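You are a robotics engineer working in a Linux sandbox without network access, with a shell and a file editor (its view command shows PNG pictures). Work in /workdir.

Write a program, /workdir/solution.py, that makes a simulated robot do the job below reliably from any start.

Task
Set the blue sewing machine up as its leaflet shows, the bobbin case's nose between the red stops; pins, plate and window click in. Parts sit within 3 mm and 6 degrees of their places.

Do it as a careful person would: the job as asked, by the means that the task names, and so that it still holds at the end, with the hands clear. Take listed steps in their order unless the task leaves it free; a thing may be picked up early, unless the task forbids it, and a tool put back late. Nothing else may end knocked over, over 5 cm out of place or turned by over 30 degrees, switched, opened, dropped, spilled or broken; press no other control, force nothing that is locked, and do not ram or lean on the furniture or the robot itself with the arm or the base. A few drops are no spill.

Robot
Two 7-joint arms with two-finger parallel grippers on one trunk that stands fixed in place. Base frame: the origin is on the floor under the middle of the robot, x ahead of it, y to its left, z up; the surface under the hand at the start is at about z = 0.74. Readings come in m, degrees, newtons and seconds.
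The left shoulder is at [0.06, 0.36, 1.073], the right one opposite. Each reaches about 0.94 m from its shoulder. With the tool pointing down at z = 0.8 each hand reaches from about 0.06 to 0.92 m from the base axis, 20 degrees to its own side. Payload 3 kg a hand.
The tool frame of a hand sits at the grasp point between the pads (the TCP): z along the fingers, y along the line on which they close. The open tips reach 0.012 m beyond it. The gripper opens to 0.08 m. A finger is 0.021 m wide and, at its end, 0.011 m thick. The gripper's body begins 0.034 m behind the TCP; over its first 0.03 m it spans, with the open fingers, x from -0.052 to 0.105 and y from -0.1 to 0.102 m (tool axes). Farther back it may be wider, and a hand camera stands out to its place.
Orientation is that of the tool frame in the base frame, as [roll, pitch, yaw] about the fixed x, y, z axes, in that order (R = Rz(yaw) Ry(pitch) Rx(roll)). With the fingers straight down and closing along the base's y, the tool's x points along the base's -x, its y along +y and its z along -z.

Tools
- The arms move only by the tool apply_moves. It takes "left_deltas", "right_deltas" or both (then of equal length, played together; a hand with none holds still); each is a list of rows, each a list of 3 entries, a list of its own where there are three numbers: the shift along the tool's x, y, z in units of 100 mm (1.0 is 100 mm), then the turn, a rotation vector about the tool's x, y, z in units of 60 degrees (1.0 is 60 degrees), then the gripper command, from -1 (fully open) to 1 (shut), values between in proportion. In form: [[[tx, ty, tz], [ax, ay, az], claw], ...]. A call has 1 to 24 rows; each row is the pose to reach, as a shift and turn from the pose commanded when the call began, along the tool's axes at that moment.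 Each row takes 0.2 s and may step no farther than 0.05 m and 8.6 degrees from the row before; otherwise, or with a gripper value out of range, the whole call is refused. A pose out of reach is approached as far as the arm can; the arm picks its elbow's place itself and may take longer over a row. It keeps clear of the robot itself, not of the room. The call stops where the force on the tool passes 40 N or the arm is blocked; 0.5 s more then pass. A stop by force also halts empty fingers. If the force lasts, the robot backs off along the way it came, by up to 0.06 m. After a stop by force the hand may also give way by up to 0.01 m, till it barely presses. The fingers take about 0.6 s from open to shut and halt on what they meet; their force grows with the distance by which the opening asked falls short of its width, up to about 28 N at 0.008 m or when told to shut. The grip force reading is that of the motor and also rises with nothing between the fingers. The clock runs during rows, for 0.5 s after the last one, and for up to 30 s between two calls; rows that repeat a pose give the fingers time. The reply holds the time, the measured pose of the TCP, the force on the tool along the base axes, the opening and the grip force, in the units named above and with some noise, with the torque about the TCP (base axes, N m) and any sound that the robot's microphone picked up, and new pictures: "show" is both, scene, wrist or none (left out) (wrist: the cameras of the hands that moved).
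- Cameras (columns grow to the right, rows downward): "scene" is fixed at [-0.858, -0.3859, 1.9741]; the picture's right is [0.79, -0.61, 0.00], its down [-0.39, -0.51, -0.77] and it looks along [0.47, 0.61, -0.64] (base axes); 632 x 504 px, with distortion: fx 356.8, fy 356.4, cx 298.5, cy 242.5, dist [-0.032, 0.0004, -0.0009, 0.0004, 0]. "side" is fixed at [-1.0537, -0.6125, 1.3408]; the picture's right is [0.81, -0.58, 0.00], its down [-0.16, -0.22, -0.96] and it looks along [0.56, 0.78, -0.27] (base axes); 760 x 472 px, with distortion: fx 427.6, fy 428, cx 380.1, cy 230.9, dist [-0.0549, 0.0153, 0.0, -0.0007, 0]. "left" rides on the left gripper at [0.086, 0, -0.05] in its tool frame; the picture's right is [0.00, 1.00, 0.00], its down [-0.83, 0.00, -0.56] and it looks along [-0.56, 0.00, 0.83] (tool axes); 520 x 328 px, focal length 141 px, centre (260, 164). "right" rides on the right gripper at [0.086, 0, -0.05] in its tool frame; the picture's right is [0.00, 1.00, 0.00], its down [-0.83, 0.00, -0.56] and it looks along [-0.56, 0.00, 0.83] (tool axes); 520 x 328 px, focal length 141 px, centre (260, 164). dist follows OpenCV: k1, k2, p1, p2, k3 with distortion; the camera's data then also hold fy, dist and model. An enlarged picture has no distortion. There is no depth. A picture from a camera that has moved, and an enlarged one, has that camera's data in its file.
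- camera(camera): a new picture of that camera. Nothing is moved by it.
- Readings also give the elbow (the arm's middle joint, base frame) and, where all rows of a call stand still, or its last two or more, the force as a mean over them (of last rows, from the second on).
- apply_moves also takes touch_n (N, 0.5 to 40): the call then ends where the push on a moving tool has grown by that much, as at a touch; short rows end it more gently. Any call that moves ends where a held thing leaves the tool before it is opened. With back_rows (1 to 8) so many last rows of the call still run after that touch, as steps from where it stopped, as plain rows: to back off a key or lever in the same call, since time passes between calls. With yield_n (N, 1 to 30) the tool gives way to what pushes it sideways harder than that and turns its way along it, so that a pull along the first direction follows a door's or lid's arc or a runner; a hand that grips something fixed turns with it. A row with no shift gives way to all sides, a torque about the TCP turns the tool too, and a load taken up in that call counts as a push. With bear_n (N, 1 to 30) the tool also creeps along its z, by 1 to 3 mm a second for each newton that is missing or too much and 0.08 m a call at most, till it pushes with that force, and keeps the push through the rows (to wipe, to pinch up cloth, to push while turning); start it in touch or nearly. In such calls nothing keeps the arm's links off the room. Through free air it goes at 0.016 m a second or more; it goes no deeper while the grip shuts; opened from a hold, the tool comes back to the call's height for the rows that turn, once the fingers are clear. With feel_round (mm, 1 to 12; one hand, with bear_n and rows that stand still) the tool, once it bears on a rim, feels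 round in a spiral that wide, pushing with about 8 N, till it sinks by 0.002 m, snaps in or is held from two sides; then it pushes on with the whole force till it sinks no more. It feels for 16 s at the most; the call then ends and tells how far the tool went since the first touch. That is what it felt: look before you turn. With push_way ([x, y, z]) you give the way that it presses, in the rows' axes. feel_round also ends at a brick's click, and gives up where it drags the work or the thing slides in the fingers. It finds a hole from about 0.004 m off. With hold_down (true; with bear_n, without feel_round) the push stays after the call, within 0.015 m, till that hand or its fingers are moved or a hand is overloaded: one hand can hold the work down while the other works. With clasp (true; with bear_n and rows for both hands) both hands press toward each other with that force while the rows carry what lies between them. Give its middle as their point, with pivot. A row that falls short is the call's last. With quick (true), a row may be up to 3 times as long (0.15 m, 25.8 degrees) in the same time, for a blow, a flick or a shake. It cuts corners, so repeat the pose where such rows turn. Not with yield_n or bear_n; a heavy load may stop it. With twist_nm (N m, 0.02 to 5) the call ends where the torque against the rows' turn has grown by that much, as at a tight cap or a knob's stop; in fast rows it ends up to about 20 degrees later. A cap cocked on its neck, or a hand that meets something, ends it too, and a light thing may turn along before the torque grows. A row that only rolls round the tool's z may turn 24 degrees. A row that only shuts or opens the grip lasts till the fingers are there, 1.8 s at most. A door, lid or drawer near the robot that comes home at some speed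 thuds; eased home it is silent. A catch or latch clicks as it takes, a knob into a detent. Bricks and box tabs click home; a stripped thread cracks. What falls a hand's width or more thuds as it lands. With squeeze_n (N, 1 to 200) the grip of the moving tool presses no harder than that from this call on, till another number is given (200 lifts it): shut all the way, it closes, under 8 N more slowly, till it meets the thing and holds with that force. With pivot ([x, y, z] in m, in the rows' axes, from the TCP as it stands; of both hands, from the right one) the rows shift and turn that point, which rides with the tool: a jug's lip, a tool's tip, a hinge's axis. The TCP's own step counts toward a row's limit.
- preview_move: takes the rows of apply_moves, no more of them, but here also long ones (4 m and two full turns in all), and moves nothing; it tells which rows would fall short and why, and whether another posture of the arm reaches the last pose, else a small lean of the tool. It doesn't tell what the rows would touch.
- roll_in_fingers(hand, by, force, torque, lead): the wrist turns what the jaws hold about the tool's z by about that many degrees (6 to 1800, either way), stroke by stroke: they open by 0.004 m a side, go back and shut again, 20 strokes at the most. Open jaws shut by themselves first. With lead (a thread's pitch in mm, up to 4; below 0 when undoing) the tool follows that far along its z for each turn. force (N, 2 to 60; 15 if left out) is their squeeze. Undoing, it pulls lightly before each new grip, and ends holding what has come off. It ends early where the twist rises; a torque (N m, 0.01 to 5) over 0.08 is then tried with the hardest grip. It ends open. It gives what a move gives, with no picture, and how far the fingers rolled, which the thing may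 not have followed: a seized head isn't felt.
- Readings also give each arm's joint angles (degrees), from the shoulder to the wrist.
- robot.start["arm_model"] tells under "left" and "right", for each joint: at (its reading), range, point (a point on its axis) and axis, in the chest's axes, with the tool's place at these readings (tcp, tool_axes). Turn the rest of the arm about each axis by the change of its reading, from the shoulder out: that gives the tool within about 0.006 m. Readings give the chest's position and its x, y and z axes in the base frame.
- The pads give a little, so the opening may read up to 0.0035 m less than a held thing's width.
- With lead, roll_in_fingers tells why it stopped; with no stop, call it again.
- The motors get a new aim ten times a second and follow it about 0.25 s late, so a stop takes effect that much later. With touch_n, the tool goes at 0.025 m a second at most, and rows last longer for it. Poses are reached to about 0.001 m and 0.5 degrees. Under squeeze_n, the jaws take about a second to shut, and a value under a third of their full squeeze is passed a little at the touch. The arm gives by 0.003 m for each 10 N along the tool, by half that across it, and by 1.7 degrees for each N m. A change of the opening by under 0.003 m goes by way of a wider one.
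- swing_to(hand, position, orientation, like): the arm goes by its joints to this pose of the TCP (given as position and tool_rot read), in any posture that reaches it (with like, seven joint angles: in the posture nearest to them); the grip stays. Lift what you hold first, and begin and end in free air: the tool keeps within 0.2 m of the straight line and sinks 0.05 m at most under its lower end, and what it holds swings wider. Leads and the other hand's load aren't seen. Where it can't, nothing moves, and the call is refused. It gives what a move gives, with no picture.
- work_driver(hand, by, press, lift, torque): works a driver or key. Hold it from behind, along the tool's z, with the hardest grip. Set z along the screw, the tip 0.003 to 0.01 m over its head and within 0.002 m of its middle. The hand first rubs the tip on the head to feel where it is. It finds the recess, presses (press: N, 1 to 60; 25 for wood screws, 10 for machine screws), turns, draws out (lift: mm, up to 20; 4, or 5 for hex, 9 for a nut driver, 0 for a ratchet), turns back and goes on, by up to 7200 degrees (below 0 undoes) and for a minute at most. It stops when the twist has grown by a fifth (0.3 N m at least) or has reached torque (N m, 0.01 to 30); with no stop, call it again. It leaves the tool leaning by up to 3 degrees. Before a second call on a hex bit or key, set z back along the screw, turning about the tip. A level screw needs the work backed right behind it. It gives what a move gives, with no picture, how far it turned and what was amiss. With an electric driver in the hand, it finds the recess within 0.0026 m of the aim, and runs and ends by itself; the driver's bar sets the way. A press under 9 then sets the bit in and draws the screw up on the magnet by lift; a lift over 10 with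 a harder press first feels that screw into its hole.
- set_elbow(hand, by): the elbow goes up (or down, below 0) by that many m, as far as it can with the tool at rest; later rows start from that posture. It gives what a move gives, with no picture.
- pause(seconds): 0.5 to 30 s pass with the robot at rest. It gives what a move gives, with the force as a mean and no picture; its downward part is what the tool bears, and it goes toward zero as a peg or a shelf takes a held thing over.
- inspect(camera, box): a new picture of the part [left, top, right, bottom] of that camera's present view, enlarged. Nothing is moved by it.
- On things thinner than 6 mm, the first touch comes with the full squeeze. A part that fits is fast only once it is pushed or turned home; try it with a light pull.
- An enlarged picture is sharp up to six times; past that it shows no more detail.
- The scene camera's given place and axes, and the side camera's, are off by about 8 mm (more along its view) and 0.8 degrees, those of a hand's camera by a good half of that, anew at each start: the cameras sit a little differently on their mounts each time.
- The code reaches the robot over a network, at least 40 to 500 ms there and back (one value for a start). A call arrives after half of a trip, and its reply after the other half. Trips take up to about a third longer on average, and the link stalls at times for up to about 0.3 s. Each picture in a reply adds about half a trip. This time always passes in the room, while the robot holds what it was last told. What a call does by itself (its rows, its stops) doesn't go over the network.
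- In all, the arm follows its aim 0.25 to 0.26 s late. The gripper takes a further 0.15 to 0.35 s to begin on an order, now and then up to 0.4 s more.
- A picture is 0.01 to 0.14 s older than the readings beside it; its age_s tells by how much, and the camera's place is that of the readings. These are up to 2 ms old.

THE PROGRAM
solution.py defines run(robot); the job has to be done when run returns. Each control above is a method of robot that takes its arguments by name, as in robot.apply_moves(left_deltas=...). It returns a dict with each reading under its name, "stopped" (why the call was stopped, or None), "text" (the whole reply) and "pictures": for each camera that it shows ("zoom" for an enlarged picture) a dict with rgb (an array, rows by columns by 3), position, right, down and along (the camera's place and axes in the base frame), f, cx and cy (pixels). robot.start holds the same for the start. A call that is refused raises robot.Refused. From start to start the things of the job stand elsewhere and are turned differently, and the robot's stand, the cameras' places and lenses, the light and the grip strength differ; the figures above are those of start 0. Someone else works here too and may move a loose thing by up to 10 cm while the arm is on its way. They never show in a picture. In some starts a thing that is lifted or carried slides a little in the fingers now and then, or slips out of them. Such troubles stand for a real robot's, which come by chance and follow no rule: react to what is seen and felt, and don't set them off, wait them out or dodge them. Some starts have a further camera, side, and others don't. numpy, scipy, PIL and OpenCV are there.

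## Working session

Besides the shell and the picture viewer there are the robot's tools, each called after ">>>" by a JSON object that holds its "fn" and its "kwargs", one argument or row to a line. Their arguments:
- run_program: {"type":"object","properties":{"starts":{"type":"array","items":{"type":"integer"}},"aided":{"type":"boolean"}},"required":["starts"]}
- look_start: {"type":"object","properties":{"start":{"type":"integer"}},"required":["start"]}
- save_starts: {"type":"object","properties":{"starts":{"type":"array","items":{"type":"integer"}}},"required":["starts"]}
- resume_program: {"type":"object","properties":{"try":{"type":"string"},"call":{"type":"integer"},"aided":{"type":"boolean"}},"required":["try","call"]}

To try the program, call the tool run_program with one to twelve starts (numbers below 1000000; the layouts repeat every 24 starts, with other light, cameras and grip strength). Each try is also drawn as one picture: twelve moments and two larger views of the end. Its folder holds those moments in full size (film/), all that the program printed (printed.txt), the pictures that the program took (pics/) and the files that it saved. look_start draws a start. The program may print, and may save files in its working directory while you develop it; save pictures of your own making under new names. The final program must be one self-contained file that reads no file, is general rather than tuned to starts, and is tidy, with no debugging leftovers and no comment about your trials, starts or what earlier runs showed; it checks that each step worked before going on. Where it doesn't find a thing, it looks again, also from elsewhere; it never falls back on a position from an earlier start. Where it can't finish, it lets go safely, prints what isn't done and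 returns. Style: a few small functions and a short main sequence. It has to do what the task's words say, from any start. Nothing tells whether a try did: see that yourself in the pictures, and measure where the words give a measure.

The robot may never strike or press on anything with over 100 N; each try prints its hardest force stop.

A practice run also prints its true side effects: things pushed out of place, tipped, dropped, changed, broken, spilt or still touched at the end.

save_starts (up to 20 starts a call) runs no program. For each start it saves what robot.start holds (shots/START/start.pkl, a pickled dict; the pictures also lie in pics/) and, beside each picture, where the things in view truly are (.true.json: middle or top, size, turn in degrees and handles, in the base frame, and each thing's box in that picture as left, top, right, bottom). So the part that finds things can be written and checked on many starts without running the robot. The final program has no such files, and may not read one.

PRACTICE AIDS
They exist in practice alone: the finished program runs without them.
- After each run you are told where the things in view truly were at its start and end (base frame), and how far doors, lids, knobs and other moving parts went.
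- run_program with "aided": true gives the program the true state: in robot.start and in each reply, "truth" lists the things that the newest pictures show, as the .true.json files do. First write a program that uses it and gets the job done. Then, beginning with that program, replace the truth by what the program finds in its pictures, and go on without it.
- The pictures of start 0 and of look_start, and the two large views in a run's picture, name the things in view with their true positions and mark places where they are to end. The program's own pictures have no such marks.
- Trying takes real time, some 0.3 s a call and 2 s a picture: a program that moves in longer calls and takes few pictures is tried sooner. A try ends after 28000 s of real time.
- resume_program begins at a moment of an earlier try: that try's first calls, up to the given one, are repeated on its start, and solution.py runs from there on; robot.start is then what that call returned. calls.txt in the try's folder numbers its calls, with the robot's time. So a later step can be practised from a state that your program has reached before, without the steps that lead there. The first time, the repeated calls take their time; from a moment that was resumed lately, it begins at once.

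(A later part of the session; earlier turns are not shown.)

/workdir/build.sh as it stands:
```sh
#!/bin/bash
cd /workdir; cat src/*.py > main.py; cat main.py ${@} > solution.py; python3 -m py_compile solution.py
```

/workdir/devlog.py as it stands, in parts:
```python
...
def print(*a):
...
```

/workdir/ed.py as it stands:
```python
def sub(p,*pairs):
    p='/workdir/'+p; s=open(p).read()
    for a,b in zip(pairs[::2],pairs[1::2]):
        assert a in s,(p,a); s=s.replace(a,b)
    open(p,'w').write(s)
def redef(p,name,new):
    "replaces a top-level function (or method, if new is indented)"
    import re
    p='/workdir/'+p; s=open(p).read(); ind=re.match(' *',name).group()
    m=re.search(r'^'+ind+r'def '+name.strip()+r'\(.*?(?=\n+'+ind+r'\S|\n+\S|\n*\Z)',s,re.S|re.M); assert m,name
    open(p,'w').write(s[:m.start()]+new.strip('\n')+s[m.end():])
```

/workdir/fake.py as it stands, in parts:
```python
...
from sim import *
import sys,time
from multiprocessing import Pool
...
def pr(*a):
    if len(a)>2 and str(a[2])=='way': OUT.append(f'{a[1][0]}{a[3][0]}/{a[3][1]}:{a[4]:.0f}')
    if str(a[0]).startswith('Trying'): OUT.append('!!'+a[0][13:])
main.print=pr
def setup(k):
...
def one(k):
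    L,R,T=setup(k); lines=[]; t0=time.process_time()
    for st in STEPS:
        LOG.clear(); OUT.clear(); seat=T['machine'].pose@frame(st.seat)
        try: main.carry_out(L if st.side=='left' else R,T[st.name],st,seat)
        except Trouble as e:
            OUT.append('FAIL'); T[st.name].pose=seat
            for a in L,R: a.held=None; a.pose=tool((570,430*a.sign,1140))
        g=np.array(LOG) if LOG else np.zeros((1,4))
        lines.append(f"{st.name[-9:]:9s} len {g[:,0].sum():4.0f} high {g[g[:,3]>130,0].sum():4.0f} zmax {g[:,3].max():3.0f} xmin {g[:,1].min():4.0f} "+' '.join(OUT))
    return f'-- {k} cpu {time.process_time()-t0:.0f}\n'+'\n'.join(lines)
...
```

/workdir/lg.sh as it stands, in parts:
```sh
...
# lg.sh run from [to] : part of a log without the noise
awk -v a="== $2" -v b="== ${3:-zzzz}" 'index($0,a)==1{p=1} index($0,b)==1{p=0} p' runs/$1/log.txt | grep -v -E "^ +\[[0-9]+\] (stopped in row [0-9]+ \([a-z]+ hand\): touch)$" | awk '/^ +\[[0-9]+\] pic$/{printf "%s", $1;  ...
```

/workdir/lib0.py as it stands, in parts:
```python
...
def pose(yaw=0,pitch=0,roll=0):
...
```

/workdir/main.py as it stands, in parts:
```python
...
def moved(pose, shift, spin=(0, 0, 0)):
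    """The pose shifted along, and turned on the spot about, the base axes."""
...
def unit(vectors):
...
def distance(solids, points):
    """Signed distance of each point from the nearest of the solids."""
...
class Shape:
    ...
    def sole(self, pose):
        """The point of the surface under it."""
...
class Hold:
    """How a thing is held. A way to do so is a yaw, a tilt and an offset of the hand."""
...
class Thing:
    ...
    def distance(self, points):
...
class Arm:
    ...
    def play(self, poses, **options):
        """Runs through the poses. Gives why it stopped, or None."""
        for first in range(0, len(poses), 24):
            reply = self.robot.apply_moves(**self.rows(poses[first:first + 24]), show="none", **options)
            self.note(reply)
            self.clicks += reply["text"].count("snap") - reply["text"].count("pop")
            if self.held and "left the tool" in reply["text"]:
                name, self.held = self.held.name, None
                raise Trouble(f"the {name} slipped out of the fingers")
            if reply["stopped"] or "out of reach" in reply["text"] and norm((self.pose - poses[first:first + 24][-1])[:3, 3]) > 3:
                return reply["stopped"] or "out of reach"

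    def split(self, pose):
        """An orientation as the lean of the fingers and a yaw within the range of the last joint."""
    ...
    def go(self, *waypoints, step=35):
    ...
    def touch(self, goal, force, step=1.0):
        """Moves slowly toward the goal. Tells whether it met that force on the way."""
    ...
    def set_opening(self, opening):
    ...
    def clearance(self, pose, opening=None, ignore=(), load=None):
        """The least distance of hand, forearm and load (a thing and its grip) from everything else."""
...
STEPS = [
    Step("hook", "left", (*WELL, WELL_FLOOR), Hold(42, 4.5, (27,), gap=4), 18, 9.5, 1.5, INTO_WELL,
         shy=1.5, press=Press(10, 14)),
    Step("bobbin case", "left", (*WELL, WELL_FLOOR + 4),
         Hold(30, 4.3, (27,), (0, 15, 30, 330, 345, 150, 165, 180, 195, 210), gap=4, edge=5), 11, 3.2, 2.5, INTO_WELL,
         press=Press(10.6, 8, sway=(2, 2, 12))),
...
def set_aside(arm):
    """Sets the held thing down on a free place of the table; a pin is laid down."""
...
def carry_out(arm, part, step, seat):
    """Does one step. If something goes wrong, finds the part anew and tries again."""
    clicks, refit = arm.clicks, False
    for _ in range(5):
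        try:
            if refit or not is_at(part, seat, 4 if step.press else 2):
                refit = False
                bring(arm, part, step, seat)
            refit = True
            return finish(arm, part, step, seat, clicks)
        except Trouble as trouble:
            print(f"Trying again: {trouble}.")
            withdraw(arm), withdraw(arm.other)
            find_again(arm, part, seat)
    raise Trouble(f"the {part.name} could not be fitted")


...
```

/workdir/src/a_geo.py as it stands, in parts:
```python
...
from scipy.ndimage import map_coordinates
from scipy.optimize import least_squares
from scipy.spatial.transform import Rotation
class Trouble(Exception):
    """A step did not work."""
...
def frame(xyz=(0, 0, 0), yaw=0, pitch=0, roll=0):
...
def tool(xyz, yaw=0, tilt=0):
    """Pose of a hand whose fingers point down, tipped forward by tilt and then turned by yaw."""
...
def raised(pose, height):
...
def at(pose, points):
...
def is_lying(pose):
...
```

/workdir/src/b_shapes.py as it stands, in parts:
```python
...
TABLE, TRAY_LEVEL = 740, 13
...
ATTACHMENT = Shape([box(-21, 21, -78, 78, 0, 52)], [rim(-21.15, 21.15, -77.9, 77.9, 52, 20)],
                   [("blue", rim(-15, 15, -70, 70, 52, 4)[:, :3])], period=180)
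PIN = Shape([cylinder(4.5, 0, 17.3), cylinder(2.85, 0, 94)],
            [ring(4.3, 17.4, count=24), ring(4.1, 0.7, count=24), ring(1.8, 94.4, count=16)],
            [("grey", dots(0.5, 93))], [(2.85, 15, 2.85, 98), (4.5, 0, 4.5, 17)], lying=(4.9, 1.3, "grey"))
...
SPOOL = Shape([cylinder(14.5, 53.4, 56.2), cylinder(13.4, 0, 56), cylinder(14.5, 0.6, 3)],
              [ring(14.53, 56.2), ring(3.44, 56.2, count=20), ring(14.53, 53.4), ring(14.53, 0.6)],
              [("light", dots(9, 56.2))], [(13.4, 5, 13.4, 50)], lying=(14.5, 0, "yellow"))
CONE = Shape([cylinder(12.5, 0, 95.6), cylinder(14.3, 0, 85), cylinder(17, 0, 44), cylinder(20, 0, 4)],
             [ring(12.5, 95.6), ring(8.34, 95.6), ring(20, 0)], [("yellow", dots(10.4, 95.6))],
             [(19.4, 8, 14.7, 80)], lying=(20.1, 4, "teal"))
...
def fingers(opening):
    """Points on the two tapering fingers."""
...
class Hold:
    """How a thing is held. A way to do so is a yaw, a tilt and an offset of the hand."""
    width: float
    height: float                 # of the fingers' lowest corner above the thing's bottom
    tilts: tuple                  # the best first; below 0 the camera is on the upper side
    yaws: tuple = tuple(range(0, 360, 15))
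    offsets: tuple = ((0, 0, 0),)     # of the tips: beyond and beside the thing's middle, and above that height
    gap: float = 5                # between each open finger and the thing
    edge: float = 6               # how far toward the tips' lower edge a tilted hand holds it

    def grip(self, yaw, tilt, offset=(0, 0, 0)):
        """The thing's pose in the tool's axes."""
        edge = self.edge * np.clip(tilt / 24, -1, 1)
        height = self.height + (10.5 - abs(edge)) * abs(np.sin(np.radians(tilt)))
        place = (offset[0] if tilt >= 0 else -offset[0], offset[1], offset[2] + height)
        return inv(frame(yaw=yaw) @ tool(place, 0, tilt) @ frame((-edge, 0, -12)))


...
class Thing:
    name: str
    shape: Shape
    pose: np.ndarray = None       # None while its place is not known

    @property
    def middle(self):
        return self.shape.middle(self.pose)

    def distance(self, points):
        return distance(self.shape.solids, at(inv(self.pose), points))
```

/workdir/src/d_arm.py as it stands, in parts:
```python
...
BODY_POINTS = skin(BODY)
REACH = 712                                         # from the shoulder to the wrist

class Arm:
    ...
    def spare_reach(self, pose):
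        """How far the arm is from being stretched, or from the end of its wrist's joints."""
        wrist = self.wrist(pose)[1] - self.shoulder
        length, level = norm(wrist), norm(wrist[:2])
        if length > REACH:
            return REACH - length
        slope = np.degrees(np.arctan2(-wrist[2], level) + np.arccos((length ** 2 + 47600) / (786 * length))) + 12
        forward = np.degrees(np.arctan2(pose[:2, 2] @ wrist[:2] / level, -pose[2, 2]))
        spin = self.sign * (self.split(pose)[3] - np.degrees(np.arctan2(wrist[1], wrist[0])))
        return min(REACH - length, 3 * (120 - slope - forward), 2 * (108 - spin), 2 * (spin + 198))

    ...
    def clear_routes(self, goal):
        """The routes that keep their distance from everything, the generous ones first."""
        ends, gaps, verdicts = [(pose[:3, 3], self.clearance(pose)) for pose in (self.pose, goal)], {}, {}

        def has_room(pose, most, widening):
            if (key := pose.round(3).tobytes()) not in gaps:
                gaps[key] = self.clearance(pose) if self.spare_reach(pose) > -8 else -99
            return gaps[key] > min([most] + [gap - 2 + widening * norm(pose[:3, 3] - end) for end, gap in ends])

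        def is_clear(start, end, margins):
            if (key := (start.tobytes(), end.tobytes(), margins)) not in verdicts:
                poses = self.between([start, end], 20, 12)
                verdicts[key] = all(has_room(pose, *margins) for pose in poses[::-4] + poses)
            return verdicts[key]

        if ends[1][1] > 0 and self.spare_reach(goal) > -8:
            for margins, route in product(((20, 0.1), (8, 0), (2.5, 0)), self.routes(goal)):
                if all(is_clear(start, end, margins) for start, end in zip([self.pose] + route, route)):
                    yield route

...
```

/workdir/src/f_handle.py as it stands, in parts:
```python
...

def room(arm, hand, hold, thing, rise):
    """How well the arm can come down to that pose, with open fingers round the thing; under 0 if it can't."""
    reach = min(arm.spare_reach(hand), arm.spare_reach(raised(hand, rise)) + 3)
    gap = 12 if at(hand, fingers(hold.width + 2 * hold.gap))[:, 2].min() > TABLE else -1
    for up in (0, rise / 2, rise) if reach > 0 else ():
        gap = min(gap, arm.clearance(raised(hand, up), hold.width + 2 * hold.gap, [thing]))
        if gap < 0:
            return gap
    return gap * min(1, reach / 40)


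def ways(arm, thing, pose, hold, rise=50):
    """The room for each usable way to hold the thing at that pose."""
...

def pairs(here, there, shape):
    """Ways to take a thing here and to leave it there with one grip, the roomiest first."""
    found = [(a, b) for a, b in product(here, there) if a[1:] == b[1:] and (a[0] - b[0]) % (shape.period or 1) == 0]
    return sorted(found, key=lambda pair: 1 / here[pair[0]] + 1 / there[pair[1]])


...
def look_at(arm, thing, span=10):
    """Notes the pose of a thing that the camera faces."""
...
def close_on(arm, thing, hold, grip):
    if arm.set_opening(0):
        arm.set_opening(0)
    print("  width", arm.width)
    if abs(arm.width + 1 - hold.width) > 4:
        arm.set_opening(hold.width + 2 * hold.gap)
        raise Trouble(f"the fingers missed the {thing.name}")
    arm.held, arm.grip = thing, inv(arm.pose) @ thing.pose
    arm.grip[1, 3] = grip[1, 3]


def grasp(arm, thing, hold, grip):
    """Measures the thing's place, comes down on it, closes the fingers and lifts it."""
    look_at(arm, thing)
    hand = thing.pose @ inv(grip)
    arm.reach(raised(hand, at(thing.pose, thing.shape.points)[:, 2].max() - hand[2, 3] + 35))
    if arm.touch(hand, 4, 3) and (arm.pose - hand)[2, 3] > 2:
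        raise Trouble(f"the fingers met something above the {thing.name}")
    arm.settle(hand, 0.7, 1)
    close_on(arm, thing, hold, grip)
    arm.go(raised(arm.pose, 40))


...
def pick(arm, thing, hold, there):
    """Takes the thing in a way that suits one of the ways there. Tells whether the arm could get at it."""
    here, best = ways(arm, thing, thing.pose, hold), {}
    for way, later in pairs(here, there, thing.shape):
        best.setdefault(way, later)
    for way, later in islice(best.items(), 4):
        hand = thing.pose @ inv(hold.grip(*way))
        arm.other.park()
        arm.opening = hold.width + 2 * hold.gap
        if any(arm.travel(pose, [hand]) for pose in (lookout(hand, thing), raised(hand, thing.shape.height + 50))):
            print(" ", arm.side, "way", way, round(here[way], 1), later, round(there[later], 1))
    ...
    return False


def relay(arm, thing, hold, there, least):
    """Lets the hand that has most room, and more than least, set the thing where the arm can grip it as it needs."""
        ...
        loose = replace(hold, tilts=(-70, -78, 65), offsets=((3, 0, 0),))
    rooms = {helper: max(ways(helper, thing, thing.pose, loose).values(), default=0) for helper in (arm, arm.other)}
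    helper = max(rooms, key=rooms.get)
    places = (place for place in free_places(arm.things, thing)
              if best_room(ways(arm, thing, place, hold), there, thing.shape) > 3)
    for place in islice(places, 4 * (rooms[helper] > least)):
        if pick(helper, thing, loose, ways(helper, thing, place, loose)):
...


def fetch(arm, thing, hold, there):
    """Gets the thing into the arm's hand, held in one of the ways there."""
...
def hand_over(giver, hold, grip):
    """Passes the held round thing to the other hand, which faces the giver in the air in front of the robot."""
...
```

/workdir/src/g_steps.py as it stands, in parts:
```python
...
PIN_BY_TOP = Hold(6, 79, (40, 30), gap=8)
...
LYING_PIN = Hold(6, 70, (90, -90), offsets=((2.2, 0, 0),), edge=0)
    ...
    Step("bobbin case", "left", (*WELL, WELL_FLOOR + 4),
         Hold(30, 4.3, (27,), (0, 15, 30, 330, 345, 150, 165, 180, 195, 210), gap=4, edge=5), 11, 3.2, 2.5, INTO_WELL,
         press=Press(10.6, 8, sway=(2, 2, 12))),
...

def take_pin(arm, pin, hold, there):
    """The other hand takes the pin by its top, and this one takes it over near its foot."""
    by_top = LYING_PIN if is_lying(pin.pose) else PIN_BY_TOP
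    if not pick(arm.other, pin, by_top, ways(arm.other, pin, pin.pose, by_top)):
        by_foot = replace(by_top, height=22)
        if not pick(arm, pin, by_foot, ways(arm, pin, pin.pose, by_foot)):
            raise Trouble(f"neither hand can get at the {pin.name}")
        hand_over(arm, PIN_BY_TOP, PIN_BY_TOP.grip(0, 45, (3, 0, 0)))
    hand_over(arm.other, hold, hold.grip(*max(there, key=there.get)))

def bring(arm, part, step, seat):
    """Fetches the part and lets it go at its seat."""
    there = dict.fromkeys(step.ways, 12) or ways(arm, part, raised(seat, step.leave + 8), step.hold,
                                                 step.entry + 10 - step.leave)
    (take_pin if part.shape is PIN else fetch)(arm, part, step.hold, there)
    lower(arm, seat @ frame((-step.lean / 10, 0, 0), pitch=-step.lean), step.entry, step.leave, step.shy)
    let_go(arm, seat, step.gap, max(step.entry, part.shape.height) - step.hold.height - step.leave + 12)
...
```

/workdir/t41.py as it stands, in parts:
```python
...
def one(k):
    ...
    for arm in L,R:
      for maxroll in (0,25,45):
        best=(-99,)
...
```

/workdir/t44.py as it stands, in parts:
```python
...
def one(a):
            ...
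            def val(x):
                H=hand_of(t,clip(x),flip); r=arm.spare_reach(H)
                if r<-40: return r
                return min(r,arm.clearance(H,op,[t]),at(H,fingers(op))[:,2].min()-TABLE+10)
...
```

>>> {"fn": "run_program", "kwargs": {
  "starts": [0]
}}

```text
start 0: the program ran to its end; ended at 35 s after 66 calls; force stops 0; side effects: none; picture: runs/043_start0/film.png
truly, at the start (base frame, m): rotary hook middle [0.564, 0.068, 0.746], turned -2.0 degrees; bobbin case middle [0.568, 0.171, 0.746], turned 163.0 degrees; wound bobbin middle [0.561, 0.228, 0.746], turned -105.0 degrees; bare bobbin middle [0.564, 0.324, 0.746], turned -115.0 degrees; flat-bed attachment middle [0.812, 0.263, 0.766], turned 92.0 degrees; spool felt middle [0.69, 0.18, 0.755], turned -90.0 degrees; spool felt middle [0.69, 0.11, 0.755], turned -90.0 degrees; sewing cone middle [0.804, 0.398, 0.788], turned 13.0 degrees; thread spool middle [0.712, 0.015, 0.768], turned 77.0 degrees; spool holder middle [0.63, 0.004, 0.746], turned -112.0 degrees; hook plate middle [0.69, 0.315, 0.755], turned -90.0 degrees; bobbin window middle [0.69, 0.235, 0.758], turned -90.0 degrees; spool pin middle [0.837, 0.102, 0.793], turned -86.0 degrees; spool pin middle [0.84, 0.047, 0.793], turned -86.0 degrees; blue sewing machine stitch dial middle [0.665, -0.312, 0.875], turned to 0.0 degrees (shut 0.0, open 240.0); blue sewing machine handwheel middle [0.708, -0.374, 0.925], turned to 0.0 degrees (shut 0.0, open 360.0)
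truly, at the end (base frame, m): rotary hook middle [0.564, 0.068, 0.746], turned -2.0 degrees; bobbin case middle [0.568, 0.171, 0.746], turned 163.0 degrees; wound bobbin middle [0.561, 0.228, 0.746], turned -105.0 degrees; bare bobbin middle [0.564, 0.324, 0.746], turned -115.0 degrees; flat-bed attachment middle [0.812, 0.263, 0.766], turned 92.0 degrees; spool felt middle [0.69, 0.18, 0.755], turned -90.0 degrees; spool felt middle [0.69, 0.11, 0.755], turned -90.0 degrees; sewing cone middle [0.804, 0.398, 0.788], turned 13.0 degrees; thread spool middle [0.712, 0.015, 0.768], turned 77.0 degrees; spool holder middle [0.63, 0.004, 0.746], turned -112.0 degrees; hook plate middle [0.69, 0.315, 0.755], turned -90.0 degrees; bobbin window middle [0.69, 0.235, 0.758], turned -90.0 degrees; spool pin middle [0.837, 0.102, 0.793], turned -86.0 degrees; spool pin middle [0.84, 0.047, 0.793], turned -86.0 degrees; blue sewing machine handwheel middle [0.708, -0.374, 0.925], turned to 0.0 degrees (shut 0.0, open 360.0); blue sewing machine stitch dial middle [0.665, -0.312, 0.875], turned to 0.0 degrees (shut 0.0, open 240.0)
truly, parts that move: blue sewing machine stitch dial turns from 0 (shut) to 240 (open) degrees: 0 at the start, 0 to 0 on the way, 0 at the end; blue sewing machine handwheel turns from 0 (shut) to 360 (open) degrees: 0 at the start, 0 to 0 on the way, 0 at the end
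```

```bash
cd /workdir && grep -v "^ *\[" runs/043_start0/log.txt | cut -c1-170; grep "^ *\[" runs/043_start0/log.txt | cut -c1-220 | sed -n '1p;5p;$p'
```

```text
left -25 50 0 700@862:ok 708@872:ok 712@876:ok 716@880:ok 719@884:ok
left -15 15 0 700@848:ok 708@857:ok 712@862:ok 716@866:ok 719@869:ok
left -70 40 20 700@844:ok 708@853:ok 712@858:ok 716@862:ok 719@866:ok
left 180 -10 0 700@838:ok 708@846:ok 712@850:ok 716@855:ok 719@858:ok
left -90 0 20 700@901:ok 708@909:ok 712@913:ok 716@918:ok 719@920:ok
700 [ 0.1  0.8 -0.4] [-0.1  0.2  0. ] None [7.4, 55.8, 5.7, 53.3, -6.8, 41.2, 3.3]
706 [-0.7  0.   0.5] [-0.1  0.2  0. ] None [7.6, 58.0, 5.7, 49.3, -6.7, 43.1, 3.1]
712 [-0.1 -0.1  0.1] [ 0.1  -0.3  -0.17] None [7.8, 61.0, 5.8, 44.2, -6.5, 44.7, 2.7]
716 [0.  0.1 0.3] [-0.1  0.1  0. ] None [8.2, 64.4, 5.6, 37.9, -6.5, 48.1, 2.4]
719 [-0.2 -0.1  0.1] [-0.1  0.1  0. ] None [8.6, 68.5, 5.5, 30.3, -6.3, 51.4, 1.9]
724 [-4.6  0.6  0.6] [-0.1  0.  -0. ] out of reach [8.6, 69.2, 5.5, 29.0, -6.2, 51.9, 1.8]
right -25 50 0 700@862:ok 708@872:ok 712@876:ok 716@881:ok 719@884:ok
right -15 15 0 700@848:ok 708@857:ok 712@862:ok 716@866:ok 719@869:ok
right -70 40 20 700@844:ok 708@853:ok 712@858:ok 716@862:ok 719@866:ok
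right 180 -10 0 700@838:ok 708@846:ok 712@851:ok 716@855:ok 719@858:ok
right -90 0 20 700@901:ok 708@909:ok 712@913:ok 716@918:ok 719@920:ok
700 [-0.3 -0.6 -0.5] [-0.05  0.3   0.09] None [8.8, 55.6, 3.1, 53.5, -3.7, 41.2, 2.0]
706 [ 0.7 -0.3 -0.1] [ 0.2  -0.1  -0.17] None [9.0, 58.5, 2.9, 48.5, -3.9, 43.0, 1.9]
712 [-0.3 -0.3 -0.6] [-0.05  0.2   0.09] None [9.0, 61.6, 3.1, 42.8, -3.5, 45.9, 1.5]
716 [0.4 0.1 0.8] [-0.1  0.1  0. ] None [9.1, 64.7, 3.1, 37.0, -3.5, 48.4, 1.3]
719 [-0.5  0.3 -0.2] [ 0.2  -0.3  -0.17] None [9.3, 66.1, 2.9, 34.9, -3.7, 48.8, 1.4]
724 [-4.2 -0.9 -0.1] [-0.05 -0.1   0.09] out of reach [9.7, 70.9, 2.0, 25.9, -2.1, 53.1, 0.7]
```

```bash
cd /workdir && python3 - <<'E'
from ed import *
sub('src/d_arm.py','REACH = 712                                         # from the shoulder to the wrist','REACH = 719     # from the shoulder to the wrist',
'return min(REACH - length, 3 * (120 - slope - forward), 2 * (108 - spin), 2 * (spin + 198))','return min(REACH - length, 3 * (122.5 - slope - forward), 2 * (112 - spin), 2 * (spin + 202))',
'self.spare_reach(pose) > -8','self.spare_reach(pose) > 0','self.spare_reach(goal) > -8','self.spare_reach(goal) > 0')
E
./build.sh
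sed -i 's/r=arm.spare_reach(H)$/r=(arm.spare_reach(H)-1)*2/; s/if r<-40/if r<-60/' t41.py t44.py; sed -i 's/for maxroll in (0,25,45)/for maxroll in (0,30,50)/' t41.py
OMP_NUM_THREADS=1 python3 t41.py;  OMP_NUM_THREADS=1 python3 t44.py
```

```text
1 l0:((-13.2), 1, [-10, 64, 0, 50, 7]) l30:((-13.2), 1, [-58, 57, 11, 50, 7]) l50:((-13.2), 1, [-86, 28, 44, 50, 7]) r0:((0.6), 1, [-63, 48, 0, 50, 7]) r30:((11.3), 1, [-93, 34, 24, 44, 6]) r50:((12.0), 1, [-93, 34, 23, 50, 7])
4 l0:((10.7), 1, [-93, 47, 0, 48, 6]) l30:((13.1), 1, [-96, 46, 4, 50, 7]) l50:((11.5), 0, [-117, 39, 23, 43, 7]) r0:((-10.7), 1, [-65, 50, 0, 50, 7]) r30:((-8.1), 0, [-86, 35, 13, 45, 7]) r50:((-1.5), 0, [25, 0, -41, 42, 7])
16 l0:((-5.1), 1, [-72, 40, 0, 50, 7]) l30:((6.9), 0, [-116, 9, 30, 44, 7]) l50:((7.1), 1, [64, -9, -30, 44, 7]) r0:((-10.0), 0, [-63, 43, 0, 50, 7]) r30:((-2.3), 1, [-74, 38, 9, 50, 7]) r50:((-4.3), 1, [-98, 31, 24, 50, 7])
17 l0:((-2.0), 1, [-65, 45, 0, 45, 7]) l30:((0.6), 0, [-69, 41, 6, 50, 7]) l50:((9.4), 1, [55, -13, -40, 50, 7]) r0:((5.0), 1, [-73, 41, 0, 46, 3]) r30:((10.2), 1, [-84, 34, 7, 49, 7]) r50:((10.4), 1, [-92, 32, 11, 50, 7])
18 l0:((-18.6), 0, [-77, 61, 0, 50, 7]) l30:((-15.1), 1, [-70, 61, -10, 50, 5]) l50:((-0.5), 0, [-155, -2, 49, 50, 7]) r0:((-17.5), 1, [-22, -10, 0, 50, 7]) r30:((-17.5), 1, [-47, -10, -4, 50, 7]) r50:((-7.2), 0, [-119, 31, 41, 50, 1])
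12 l0:((-24.6), 1, [-53, 55, 0, 50, 7]) l30:((-22.2), 1, [-46, 72, -23, 50, 7]) l50:((-22.2), 0, [-47, 61, -6, 50, 7]) r0:((-20.6), 1, [29, 58, 0, 50, 4]) r30:((-19.9), 1, [-40, 68, -18, 50, 7]) r50:((-17.7), 1, [16, 18, -45, 34, 7])
14 right pin [176. 218.   6.] l0:(4.0, 0, [-46, 49, 0, 86, 7]) l0:(7.6, 1, [-43, 85, 0, 79, 7]) l25:(11.9, 0, [-57, 53, 25, 86, 7]) l25:(6.6, 1, [-33, 64, -19, 79, 7]) r25:(6.9, 0, [-37, 64, 21, 83, 7]) r25:(7.1, 1, [-36, 66, 24, 86, 2])
14 left pin [187. 272.   6.] l0:(25.1, 0, [-37, 59, 0, 86, 7]) l0:(25.7, 1, [-38, 66, 0, 86, 7]) l25:(28.6, 0, [-37, 57, -19, 86, 7]) l25:(27.3, 1, [-31, 50, -17, 86, 7])
21 right pin [171. 177.   6.] l25:(1.7, 0, [-82, 36, 25, 86, 7]) r0:(10.1, 0, [-19, 1, 0, 86, 7]) r0:(10.1, 1, [-3, 1, 0, 86, 7]) r25:(12.9, 0, [-11, 12, -17, 86, 7]) r25:(12.9, 1, [-107, 16, 15, 86, 7])
12 bobbin case [ 46. 232.   0.] l0:(13.9, 0, [-100, 1, 0, 9, 7]) l0:(13.9, 1, [71, -1, 0, 9, 7]) l25:(13.9, 0, [-104, 1, 0, 9, 7]) l25:(13.9, 1, [70, -1, 0, 9, 7]) r0:(4.5, 0, [-53, 29, 0, 9, 7]) r0:(5.0, 1, [-53, 31, 0, 9, 7]) r25:(8.3, 0, [-59, 25, 3, 9, 7]) r25:(10.4, 1, [108, -2, -6, 9, 7])
```

```bash
cd /workdir && python3 - <<'E'
from ed import *
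sub('src/a_geo.py','from scipy.optimize import least_squares','from scipy.optimize import differential_evolution, least_squares')
sub('src/b_shapes.py','''    edge: float = 6               # how far toward the tips' lower edge a tilted hand holds it
''','''    edge: float = 6               # how far toward the tips' lower edge a tilted hand holds it
    roll: float = 0               # how far the line on which the fingers close is from level
''','''        return inv(frame(yaw=yaw) @ tool(place, 0, tilt) @ frame((-edge, 0, -12)))
''','''        return inv(frame(yaw=yaw) @ frame(place, roll=self.roll) @ tool(0, 0, tilt) @ frame((-edge, 0, -12)))

    def slanted(self, top, yaws, tilt, roll):
        """A hold near the thing's top: one finger tip is on its wall, the other pad on its upper edge."""
        sin, cos = abs(np.sin(np.radians(roll))), np.cos(np.radians(roll))
        depth = (min(top - self.height, 14) + self.width * sin) / cos
        width = self.width * cos + depth * sin
        shift = 4 * (tilt / 90) ** 2, np.sign(roll) * (width * cos - self.width) / 2, 0
        return replace(self, width=width, height=top - depth + width * sin / 2, tilts=(tilt,), yaws=yaws, roll=roll,
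                       offsets=(tuple(np.add(self.offsets[0], shift)),))
''','''    pose: np.ndarray = None       # None while its place is not known
''','''    pose: np.ndarray = None       # None while its place is not known
    misses: int = 0               # how often the fingers failed to get it
''')
redef('src/f_handle.py','room','''
def room(arm, hand, hold, thing, rise):
    """How well the arm can come down to that pose, with open fingers round the thing; under 0 if it can't."""
    reach = min(arm.spare_reach(hand), arm.spare_reach(raised(hand, rise)) + 2)
    opening = hold.width + 2 * hold.gap
    gap = np.interp(reach, (-900, 1, 8, 48), (-900, 0, 5, 12)) if at(hand, fingers(opening))[:, 2].min() > TABLE else -50
    for up in (0, rise / 2, rise) if reach > -15 else ():
        gap = min(gap, arm.clearance(raised(hand, up), opening, [thing]))
        if gap < 0:
            break
    return gap if reach > -15 else gap - 50
''')
sub('src/f_handle.py','''def pairs(here''','''def slanted_hold(arm, thing, hold):
    """The slanted variant of the hold that has the most room at a thing which is hard to get at."""
    shape = thing.shape
    most_roll = 35 if shape in (SPOOL, CONE, ATTACHMENT) else 0

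    def variant(x):
        yaw = hold.yaws[int(x[0] * len(hold.yaws) / 360)] if shape.period else round(x[0])
        return hold.slanted(shape.height, tuple(range(yaw, yaw + 360, shape.period or 15)), x[1], x[2] * most_roll)

    def lack(x):
        trial = variant(x)
        grip = trial.grip(trial.yaws[0], *trial.tilts, *trial.offsets)
        return abs(trial.roll) / 20 + abs(x[1]) / 60 - room(arm, thing.pose @ inv(grip), trial, thing, 50)

    bounds = [(0, 359.9), (-85, 85) if shape is PIN else (-60, 60), (-1, 1)]
    return variant(differential_evolution(lack, bounds, "rand1bin", 40, 20, 0.002, polish=False, seed=0).x)


def handiest(arm, thing, hold):
    """The most room that either hand has at the thing, that hand, and the hold or a slanted variant of it."""
    def best(options):
        return max(((max(ways(hand, thing, thing.pose, option).values(), default=0), hand, option)
                    for hand, option in options), key=lambda item: item[0])

    plain = best([(arm, hold), (arm.other, hold)])
    if plain[0] > 3 or is_lying(thing.pose):
        return plain
    return best([plain[1:]] + [(hand, slanted_hold(hand, thing, hold)) for hand in (arm, arm.other)])


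def pairs(here''',
'''    rooms = {helper: max(ways(helper, thing, thing.pose, loose).values(), default=0) for helper in (arm, arm.other)}
    helper = max(rooms, key=rooms.get)
''','''    most, helper, loose = handiest(arm, thing, loose)
''','4 * (rooms[helper] > least)','4 * (most > least)',
'''    for way, later in islice(best.items(), 4):
''','''    options = list(best.items())[:4 + thing.misses]
    for way, later in options[thing.misses:] + options[:thing.misses]:
''','''        raise Trouble(f"the fingers met something above''','''        thing.misses += 1
        raise Trouble(f"the fingers met something above''',
'''        arm.set_opening(hold.width + 2 * hold.gap)
''','''        arm.set_opening(hold.width + 2 * hold.gap)
        thing.misses += 1
''')
redef('src/g_steps.py','take_pin','''
def take_pin(arm, pin, hold, there):
    """The other hand takes the pin by its top, and this one takes it over near its foot, if they can."""
    _, helper, by_top = handiest(arm.other, pin, LYING_PIN if is_lying(pin.pose) else PIN_BY_TOP)
    if not pick(helper, pin, by_top, ways(helper, pin, pin.pose, by_top)):
        raise Trouble(f"neither hand can get at the {pin.name}")
    if helper is not arm:
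        hand_over(helper, hold, hold.grip(*max(there, key=there.get)))
''')
sub('src/g_steps.py','(0, 15, 30, 330, 345, 150, 165, 180, 195, 210)','tuple(a + b for a in (0, 180) for b in range(-45, 46, 15))')
sub('fake.py',"OUT.append(f'{a[1][0]}{a[3][0]}/{a[3][1]}:{a[4]:.0f}')","OUT.append(f'{a[1][0]}{a[3][0]}/{a[3][1]:.0f}:{a[4]:.0f}')")
E
./build.sh; OMP_NUM_THREADS=1 python3 fake.py 1 4 6 12 14 16 17 21 23 18 > f.out; grep -E "^--|FAIL|spool|chment|pin|case" f.out | grep -v holder | cut -c1-150
```

```text
multiprocessing.pool.RemoteTraceback: 
"""
Traceback (most recent call last):
  File "/workdir/fake.py", line 43, in one
    try: main.carry_out(L if st.side=='left' else R,T[st.name],st,seat)
         ~~~~~~~~~~~~~~^^^^^^^^^^^^^^^^^^^^^^^^^^^^^^^^^^^^^^^^^^^^^^^^
  File "/workdir/main.py", line 1352, in carry_out
    bring(arm, part, step, seat)
    ~~~~~^^^^^^^^^^^^^^^^^^^^^^^
  File "/workdir/main.py", line 1292, in bring
    (take_pin if part.shape is PIN else fetch)(arm, part, step.hold, there)
    ~~~~~~~~~~~~~~~~~~~~~~~~~~~~~~~~~~~~~~~~~~^^^^^^^^^^^^^^^^^^^^^^^^^^^^^
  File "/workdir/main.py", line 1072, in fetch
    relay(arm, thing, hold, there, 2 * room)
    ~~~~~^^^^^^^^^^^^^^^^^^^^^^^^^^^^^^^^^^^
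  File "/workdir/main.py", line 1060, in relay
    most, helper, loose = handiest(arm, thing, loose)
                          ~~~~~~~~^^^^^^^^^^^^^^^^^^^
  File "/workdir/main.py", line 970, in handiest
    return best([plain[1:]] + [(hand, slanted_hold(hand, thing, hold)) for hand in (arm, arm.other)])
                                      ~~~~~~~~~~~~^^^^^^^^^^^^^^^^^^^
  File "/workdir/main.py", line 958, in slanted_hold
    return variant(differential_evolution(lack, bounds, "rand1bin", 40, 20, 0.002, polish=False, seed=0).x)
                   ~~~~~~~~~~~~~~~~~~~~~~^^^^^^^^^^^^^^^^^^^^^^^^^^^^^^^^^^^^^^^^^^^^^^^^^^^^^^^^^^^^^^^
ValueError: Please select a valid mutation strategy
"""

The above exception was the direct cause of the following exception:

Traceback (most recent call last):
  File "/workdir/fake.py", line 52, in <module>
    for r in P.imap(one,[int(a) for a in sys.argv[1:]]): print(r)
             ~~~~~~^^^^^^^^^^^^^^^^^^^^^^^^^^^^^^^^^^^^
ValueError: Please select a valid mutation strategy
```

```bash
cd /workdir && python3 - <<'E'
from ed import *
sub('src/f_handle.py','''    return variant(differential_evolution(lack, bounds, "rand1bin", 40, 20, 0.002, polish=False, seed=0).x)''',
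'''    found = differential_evolution(lack, bounds, strategy="rand1bin", maxiter=50, popsize=20, polish=False, seed=0)
    return variant(found.x)''')
redef('src/g_steps.py','take_pin','''
def ways_in(arm, part, step, seat, hold):
    """The ways in which the arm can hold the part as it goes to its seat."""
    return dict.fromkeys(step.ways, 12) or ways(arm, part, raised(seat, step.leave + 8), hold,
                                                step.entry + 10 - step.leave)


def take_pin(arm, pin, step, seat):
    """The handier hand takes the pin by its top. If that is the other hand, this one takes it over near its foot."""
    _, helper, by_top = handiest(arm.other, pin, LYING_PIN if is_lying(pin.pose) else PIN_BY_TOP)
    there = ways_in(arm, pin, step, seat, by_top) if helper is arm else ways(helper, pin, pin.pose, by_top)
    if not pick(helper, pin, by_top, there):
        raise Trouble(f"neither hand can get at the {pin.name}")
    if helper is not arm:
        there = ways_in(arm, pin, step, seat, step.hold)
        hand_over(helper, step.hold, step.hold.grip(*max(there, key=there.get)))
''')
sub('src/g_steps.py','''    there = dict.fromkeys(step.ways, 12) or ways(arm, part, raised(seat, step.leave + 8), step.hold,
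                                                 step.entry + 10 - step.leave)
    (take_pin if part.shape is PIN else fetch)(arm, part, step.hold, there)
''','''    if part.shape is PIN:
        take_pin(arm, part, step, seat)
    else:
        fetch(arm, part, step.hold, ways_in(arm, part, step, seat, step.hold))
''')
E
./build.sh; OMP_NUM_THREADS=1 python3 fake.py 1 4 6 12 14 16 17 21 23 18 > f.out 2>&1; grep -E "^--|FAIL|spool|chment|pin|case|Error" f.out | grep -v holder | cut -c1-150
```

```text
-- 1 cpu 88
bbin case len  331 high    0 zmax 110 xmin  -69 l0/27:12
ttachment len  728 high    0 zmax  52 xmin -118 l270/0:12
right pin len  744 high  557 zmax 265 xmin  -90 l0/40:12
left pin  len  679 high  489 zmax 265 xmin  -90 l0/40:12
spool     len 1382 high  993 zmax 337 xmin -132 r45/-24:1 r75/-35:12
-- 4 cpu 95
bbin case len  444 high    0 zmax 110 xmin  -87 l-45/15:11 l0/27:4
ttachment len  718 high    0 zmax  52 xmin -151 l90/0:12
right pin len  757 high  564 zmax 265 xmin  -90 l330/40:12
left pin  len  692 high  494 zmax 263 xmin  -90 l0/40:12
spool     len  901 high  482 zmax 337 xmin  -70 l253/47:2 r75/-35:12
-- 6 cpu 86
bbin case len  376 high    0 zmax 110 xmin -114 l0/27:12
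ttachment len  804 high    0 zmax  59 xmin -136 l270/-0:11 l270/0:12
right pin len  757 high  554 zmax 265 xmin  -90 l0/40:12
left pin  len  696 high  511 zmax 263 xmin  -90 l0/40:12
spool     len  831 high  416 zmax 337 xmin  -61 r300/-35:12
-- 12 cpu 97
bbin case len  474 high    0 zmax 110 xmin  -70 l135/-40:0 l0/27:4
ttachment len  781 high    0 zmax  52 xmin -132 l90/27:7 l270/0:12
right pin len  766 high  582 zmax 265 xmin  -90 l0/40:12
left pin  len  712 high  518 zmax 263 xmin  -90 l0/40:12
spool     len    0 high    0 zmax   0 xmin    0 !! neither hand can get at the spool. FAIL
-- 14 cpu 102
bbin case len  306 high    0 zmax 110 xmin  -78 l0/27:12
ttachment len  734 high    0 zmax  52 xmin -151 l90/0:5
right pin len  795 high  605 zmax 264 xmin  -90 l325/75:5
left pin  len  755 high  492 zmax 263 xmin  -90 l345/40:5
spool     len 1066 high  619 zmax 337 xmin  -70 l150/27:10 r90/-35:12
-- 16 cpu 94
bbin case len  547 high    0 zmax 110 xmin -150 l15/0:10 l0/27:12
ttachment len  740 high  490 zmax 165 xmin -120 l270/10:10
right pin len  766 high  585 zmax 266 xmin  -90 l300/30:11
left pin  len  686 high  499 zmax 265 xmin  -90 l0/40:12
spool     len 1341 high  416 zmax 337 xmin -110 l292/37:4 r105/-35:12
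-- 17 cpu 146
bbin case len  292 high    0 zmax 110 xmin  -69 l0/27:4
ttachment len  746 high    0 zmax  52 xmin -150 l270/40:8 l270/0:12
right pin len  760 high  566 zmax 265 xmin  -90 l330/40:12
left pin  len  694 high  495 zmax 265 xmin  -90 l0/40:12
spool     len    0 high    0 zmax   0 xmin    0 !! neither hand can get at the spool. FAIL
-- 21 cpu 107
bbin case len  584 high    0 zmax 110 xmin -150 l135/-27:6 l0/27:12
ttachment len  761 high  531 zmax 166 xmin -118 l270/0:11
right pin len  553 high  434 zmax 287 xmin   52 r171/-3:6
left pin  len  710 high  504 zmax 265 xmin  -90 l270/40:8
spool     len  806 high  696 zmax 359 xmin   38 r150/-35:12
-- 23 cpu 75
bbin case len  259 high    0 zmax 110 xmin -133 l0/27:12
ttachment len  824 high    0 zmax  89 xmin -150 l270/0:12 l270/0:12
right pin len  754 high  562 zmax 265 xmin  -90 l0/40:11
left pin  len  702 high  514 zmax 263 xmin  -90 l15/40:9
spool     len  763 high  552 zmax 337 xmin  -96 r0/-35:12
-- 18 cpu 115
bbin case len  460 high    0 zmax 110 xmin  -88 l-45/15:11 l0/27:4
ttachment len  697 high    0 zmax  52 xmin -148 l90/0:12
right pin len  748 high  582 zmax 266 xmin  -90 l270/30:11
left pin  len  675 high  487 zmax 265 xmin  -90 l0/40:12
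spool     len    0 high    0 zmax   0 xmin    0 !! neither hand can get at the spool. FAIL
```

```bash
cd /workdir && python3 - <<'E'
from ed import *
sub('src/f_handle.py','''def slanted_hold(arm''','''def optimum(value, bounds):
    return differential_evolution(lambda x: -value(x), bounds, strategy="rand1bin", maxiter=50, popsize=20,
                                  polish=False, seed=0).x


def slanted_hold(arm''',
'''    def lack(x):
''','''    def value(x):
''','''        return abs(trial.roll) / 20 + abs(x[1]) / 60 - room(arm, thing.pose @ inv(grip), trial, thing, 50)

    bounds = [(0, 359.9), (-85, 85) if shape is PIN else (-60, 60), (-1, 1)]
    found = differential_evolution(lack, bounds, strategy="rand1bin", maxiter=50, popsize=20, polish=False, seed=0)
    return variant(found.x)''','''        return room(arm, thing.pose @ inv(grip), trial, thing, 50) - abs(trial.roll) / 20 - abs(x[1]) / 60

    return variant(optimum(value, [(0, 359.9), (-85, 85) if shape is PIN else (-60, 60), (-1, 1)]))''',
'''def relay(arm''','''def shove(arm, thing, stroke, hold):
    """Pushes the thing along the table with the base of the held cone, leaning the cone to where the hand has room."""
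    start = thing.shape.sole(thing.pose) - (thing.shape.radius + 26) * unit(stroke)
    start, stroke = frame(start, np.degrees(np.arctan2(stroke[1], stroke[0]))), stroke + 7 * unit(stroke)

    def hand(x):
        return start @ frame((0, 0, 4 + norm(x[1:]) / 3), 0, *x[1:]) @ frame(yaw=x[0]) @ inv(arm.grip)

    def value(x):
        return min(room(arm, moved(hand(x), shift), hold, thing, 20) for shift in (0, stroke)) - norm(x[1:]) / 20

    best = optimum(value, [(0, 360), (-20, 0), (-30, 30)])
    print("  shove", value(best), best, stroke)
    arm.reach(hand(best))
    look_at(arm, thing)
    arm.touch(moved(hand(best), stroke), 6, 3)
    thing.pose = moved(thing.pose, (arm.pose - hand(best))[:3, 3] * (1, 1, 0) - 7 * unit(stroke))
    arm.go(moved(arm.pose, -7 * unit(stroke)))
    look_at(arm, thing)


def push_out(arm, thing):
    """Pushes the thing out from behind the machine, where no hand fits, with the cone to lengthen the hand."""
    cone, hold = next(other for other in arm.things if other.shape is CONE), Hold(28, 80, (-15,))
    fetch(arm, cone, hold, dict.fromkeys(product((0,), hold.tilts, hold.offsets), 12))
    others = [other for other in arm.things if other not in (thing, cone)]
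    for _ in range(6):
        way = (at(arm.things[0].pose, (125, 225, 0)) - thing.middle) * (1, 1, 0)
        strokes = [length * unit(way) for length in (35, 25, 15) if length < norm(way) + 5 and all(
            other.distance(at(thing.pose, thing.shape.points) + length * unit(way)).min() > 4 for other in others)]
        if not strokes:
            break
        shove(arm, thing, strokes[0], hold)
    set_aside(arm)


def relay(arm''',
'''    most, helper, loose = handiest(arm, thing, loose)
''','''    x, y, _ = at(inv(arm.things[0].pose), thing.middle)
    if thing.shape is SPOOL and x > 97 and -200 < y < 190:
        push_out(min(arm, arm.other, key=lambda hand: hand.sign), thing)
    most, helper, loose = handiest(arm, thing, loose)
''')
sub('fake.py',"    if str(a[0]).startswith('Trying')","    if 'shove' in str(a[0]): OUT.append(f'S{a[1]:.0f}{a[2].round().astype(int).tolist()}')\n    if str(a[0]).startswith('Trying')",
"    for st in STEPS:\n","    for st in STEPS:\n        if os.environ.get('ONLY') and st.name not in os.environ['ONLY'].split(','):\n            T[st.name].pose=T['machine'].pose@frame(st.seat); continue\n","import sys,time","import sys,time,os")
E
./build.sh; ONLY=spool,cone OMP_NUM_THREADS=1 python3 fake.py 1 4 16 17 18 12 2>&1 | cut -c1-250
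```

```text
-- 1 cpu 26
spool     len  452 high    0 zmax  40 xmin -104 r330/-15:10 S-2[25, -1, 5] !! the right hand has no clear way to [ 866. -156.  840.]. FAIL
cone      len  668 high  559 zmax 349 xmin  -70 r225/-35:12
-- 4 cpu 38
spool     len  543 high    0 zmax  40 xmin  -96 l0/0:12 r90/-15:12 S-0[69, -1, 12] !! the right hand has no clear way to [813. -99. 840.]. FAIL
cone      len  668 high  559 zmax 349 xmin  -70 r0/-35:12
-- 16 cpu 31
spool     len   86 high    0 zmax  40 xmin  -70 r0/-15:12 S-1[36, -7, 5] !! the right hand has no clear way to [ 851. -132.  840.]. FAIL
cone      len  669 high  560 zmax 349 xmin  -70 r0/-35:12
-- 17 cpu 130
spool     len 3144 high 1581 zmax 345 xmin -110 l30/0:12 r90/-15:12 S5[48, -1, 10] S7[54, -5, 9] r45/27:5 r105/-35:12
cone      len  668 high  559 zmax 349 xmin  -70 r0/-35:12
-- 18 cpu 36
spool     len  379 high    0 zmax  40 xmin -122 r150/-15:12 S0[47, 0, 11] !! the right hand has no clear way to [ 837. -172.  840.]. FAIL
cone      len  668 high  559 zmax 349 xmin  -70 r0/-35:12
-- 12 cpu 33
spool     len  549 high    0 zmax  40 xmin  -71 l60/0:12 r90/-15:12 S-18[64, -2, -2] !! the right hand has no clear way to [ 864. -138.  839.]. FAIL
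cone      len  668 high  559 zmax 349 xmin  -70 r15/-35:12
```

```bash
cd /workdir && cat > t45.py <<'E'
from fake import *
def one(a):
    k,ang,z0,h,tilt=a
    L,R,T=setup(k); c=T['cone']; t=T['spool']; M=T['machine'].pose; hold=Hold(28,h,(tilt,))
    for st in STEPS[:10]: T[st.name].pose=M@frame(st.seat)
    R.held,R.grip=c,hold.grip(0,tilt); out=[]
    u=np.array([np.cos(np.radians(ang)),np.sin(np.radians(ang)),0]); p=t.pose[:3,3].copy()
    while True:
        start=frame(p-38*u,ang); stroke=40*u
        def hand(x): return start@frame((0,0,z0+norm(x[1:])/3),0,*x[1:])@frame(yaw=x[0])@inv(R.grip)
        def parts(x): return [f(moved(hand(x),s)) for s in (0,stroke) for f in (R.spare_reach,lambda H:R.clearance(H,28,[t]))]
        def value(x):
            r=min(R.spare_reach(moved(hand(x),s)) for s in (0,stroke))
            return r-50 if r<-15 else min(parts(x))
        b=optimum(value,[(0,360),(-25,0),(-30,30)]); out.append(f'{value(b):.0f}{b.round().astype(int).tolist()}')
        p=p+35*u
        if (p-M[:3,3])[1]>200: break
    return f'{a} '+' '.join(out)
if __name__=='__main__':
    with Pool(2) as P:
        for r in P.imap(one,[(k,*o) for o in ((95,4,86,-15),(95,14,86,-15),(95,14,86,0),(110,14,86,-15),(95,14,86,-27)) for k in (1,4,18)]): print(r)
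E
time OMP_NUM_THREADS=1 python3 t45.py
```

```text
(1, 95, 4, 86, -15) 7[50, -9, 7]
(4, 95, 4, 86, -15) 3[73, 0, 11] 2[71, -7, 11]
(18, 95, 4, 86, -15) -2[51, 0, 11] 7[64, -3, 11] 6[65, -10, 11]
(1, 95, 14, 86, -15) 13[59, -8, 7]
(4, 95, 14, 86, -15) 5[74, 0, 11] 6[94, -3, 11]
(18, 95, 14, 86, -15) -2[50, -1, 12] 12[70, -1, 10] 10[70, -8, 10]
(1, 95, 14, 86, 0) 15[88, -2, -2]
(4, 95, 14, 86, 0) -4[81, 0, 1] -0[88, -4, 3]
(18, 95, 14, 86, 0) -15[82, -20, -11] 5[85, 0, -1] 11[94, -5, 1]
(1, 110, 14, 86, -15) 12[45, -9, 4]
(4, 110, 14, 86, -15) 6[69, 0, 11] 4[78, -6, 12]
(18, 110, 14, 86, -15) 5[46, 0, 11] 14[69, -1, 11] 12[78, -7, 12]
(1, 95, 14, 86, -27) 9[57, -13, 14]
(4, 95, 14, 86, -27) 6[71, -3, 18] 5[69, -10, 18]
(18, 95, 14, 86, -27) 8[60, 0, 17] 9[62, -7, 17] 7[65, -13, 18]
real	7m2.248s
user	13m4.319s
sys	0m0.129s
```

```bash
cd /workdir && grep -l "slipped" runs/*/log.txt | while read f; do echo "$f: $(grep -B1 -A3 'slipped' $f | grep -v 'pic$' | cut -c1-130 | sed 's/Trying again: //; s/ out of the fingers//; s/np.False_//; s/array//; s/stopped in row/row/; s/the held thing left the tool/LEFT/' | tr '\n' '|' | cut -c1-520)"; done | tail -12; ls runs | wc -l; grep -c "width" runs/03[3-9]*/log.txt runs/040*/log.txt | tr '\n' ' ' | sed 's/runs\///g; s/\/log.txt//g'
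```

```text
runs/031_start3/log.txt:    [178] row 23 (left hand): LEFT|the window slipped.|spot window 0.69|  left way (180, 0, (0, 0)) 12.0 (0, 0, (0, 0)) 12.0|
runs/035_start0/log.txt:    [310] heard: thud / row 18 (left hand): LEFT|the left pin slipped.|  left way (60, 40, (0, 0)) 12.0 (150, 40, (0, 0)) 12|  measure left pin [10.09  7.54 33.75] 0.0 0.24|
runs/035_start5/log.txt:    [154] row 3 (left hand): LEFT|the plate slipped.|spot plate 0.96 [745. 294. 748.]|  left way (180, 27, (0, 28)) 0.5 (0, 27, (0, 28)) 12|
runs/039_start10/log.txt:    [67] row 3 (left hand): LEFT|the hook slipped.|spot hook 0.8 (([639., 314., 740.]), )|  left way (15, 27, (0, 0)) 12.0 (0, 27, (0, 0)) 12|--|   [503] heard: thud, thud / row 10 (right hand): LEFT|the bare bobbin slipped.|spot bare bobbin 0.5 None|
runs/039_start26/log.txt:    [353] heard: thud / row 15 (right hand): LEFT|the right felt slipped.|spot right felt 0.94 (([641.,  54., 740.]), )|  right way (60, -10, (0, 0)) 8.9 (0, -10, (0, 0)) 10.8|
runs/040_start35/log.txt:    [64] row 3 (left hand): LEFT|the hook slipped.|spot hook 0.91 (([552., 337., 740.]), )|  left way (45, 27, (0, 0, 0)) 12.0 (0, 27, (0, 0, 0)) 12|--|   [397] heard: thud / row 14 (right hand): LEFT|the right felt slipped.|spot right felt 0.97 (([583.,   9., 740.]), )|  right way (90, -10, (0, 0, 0)) 3.3 (0, -10, (0, 0, 0)) 10.8|
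68
033_start5:3 034_start0:4 034_start3:0 034_start5:7 035_start0:10 035_start3:8 035_start5:10 036_start3:2 037_start3:17 038_start0:12 039_start10:21 039_start26:19 039_start31:17 040_start32:19 040_start33:3 040_start35:22 040_start37:18 040_start38:9 040_start47:5 
```

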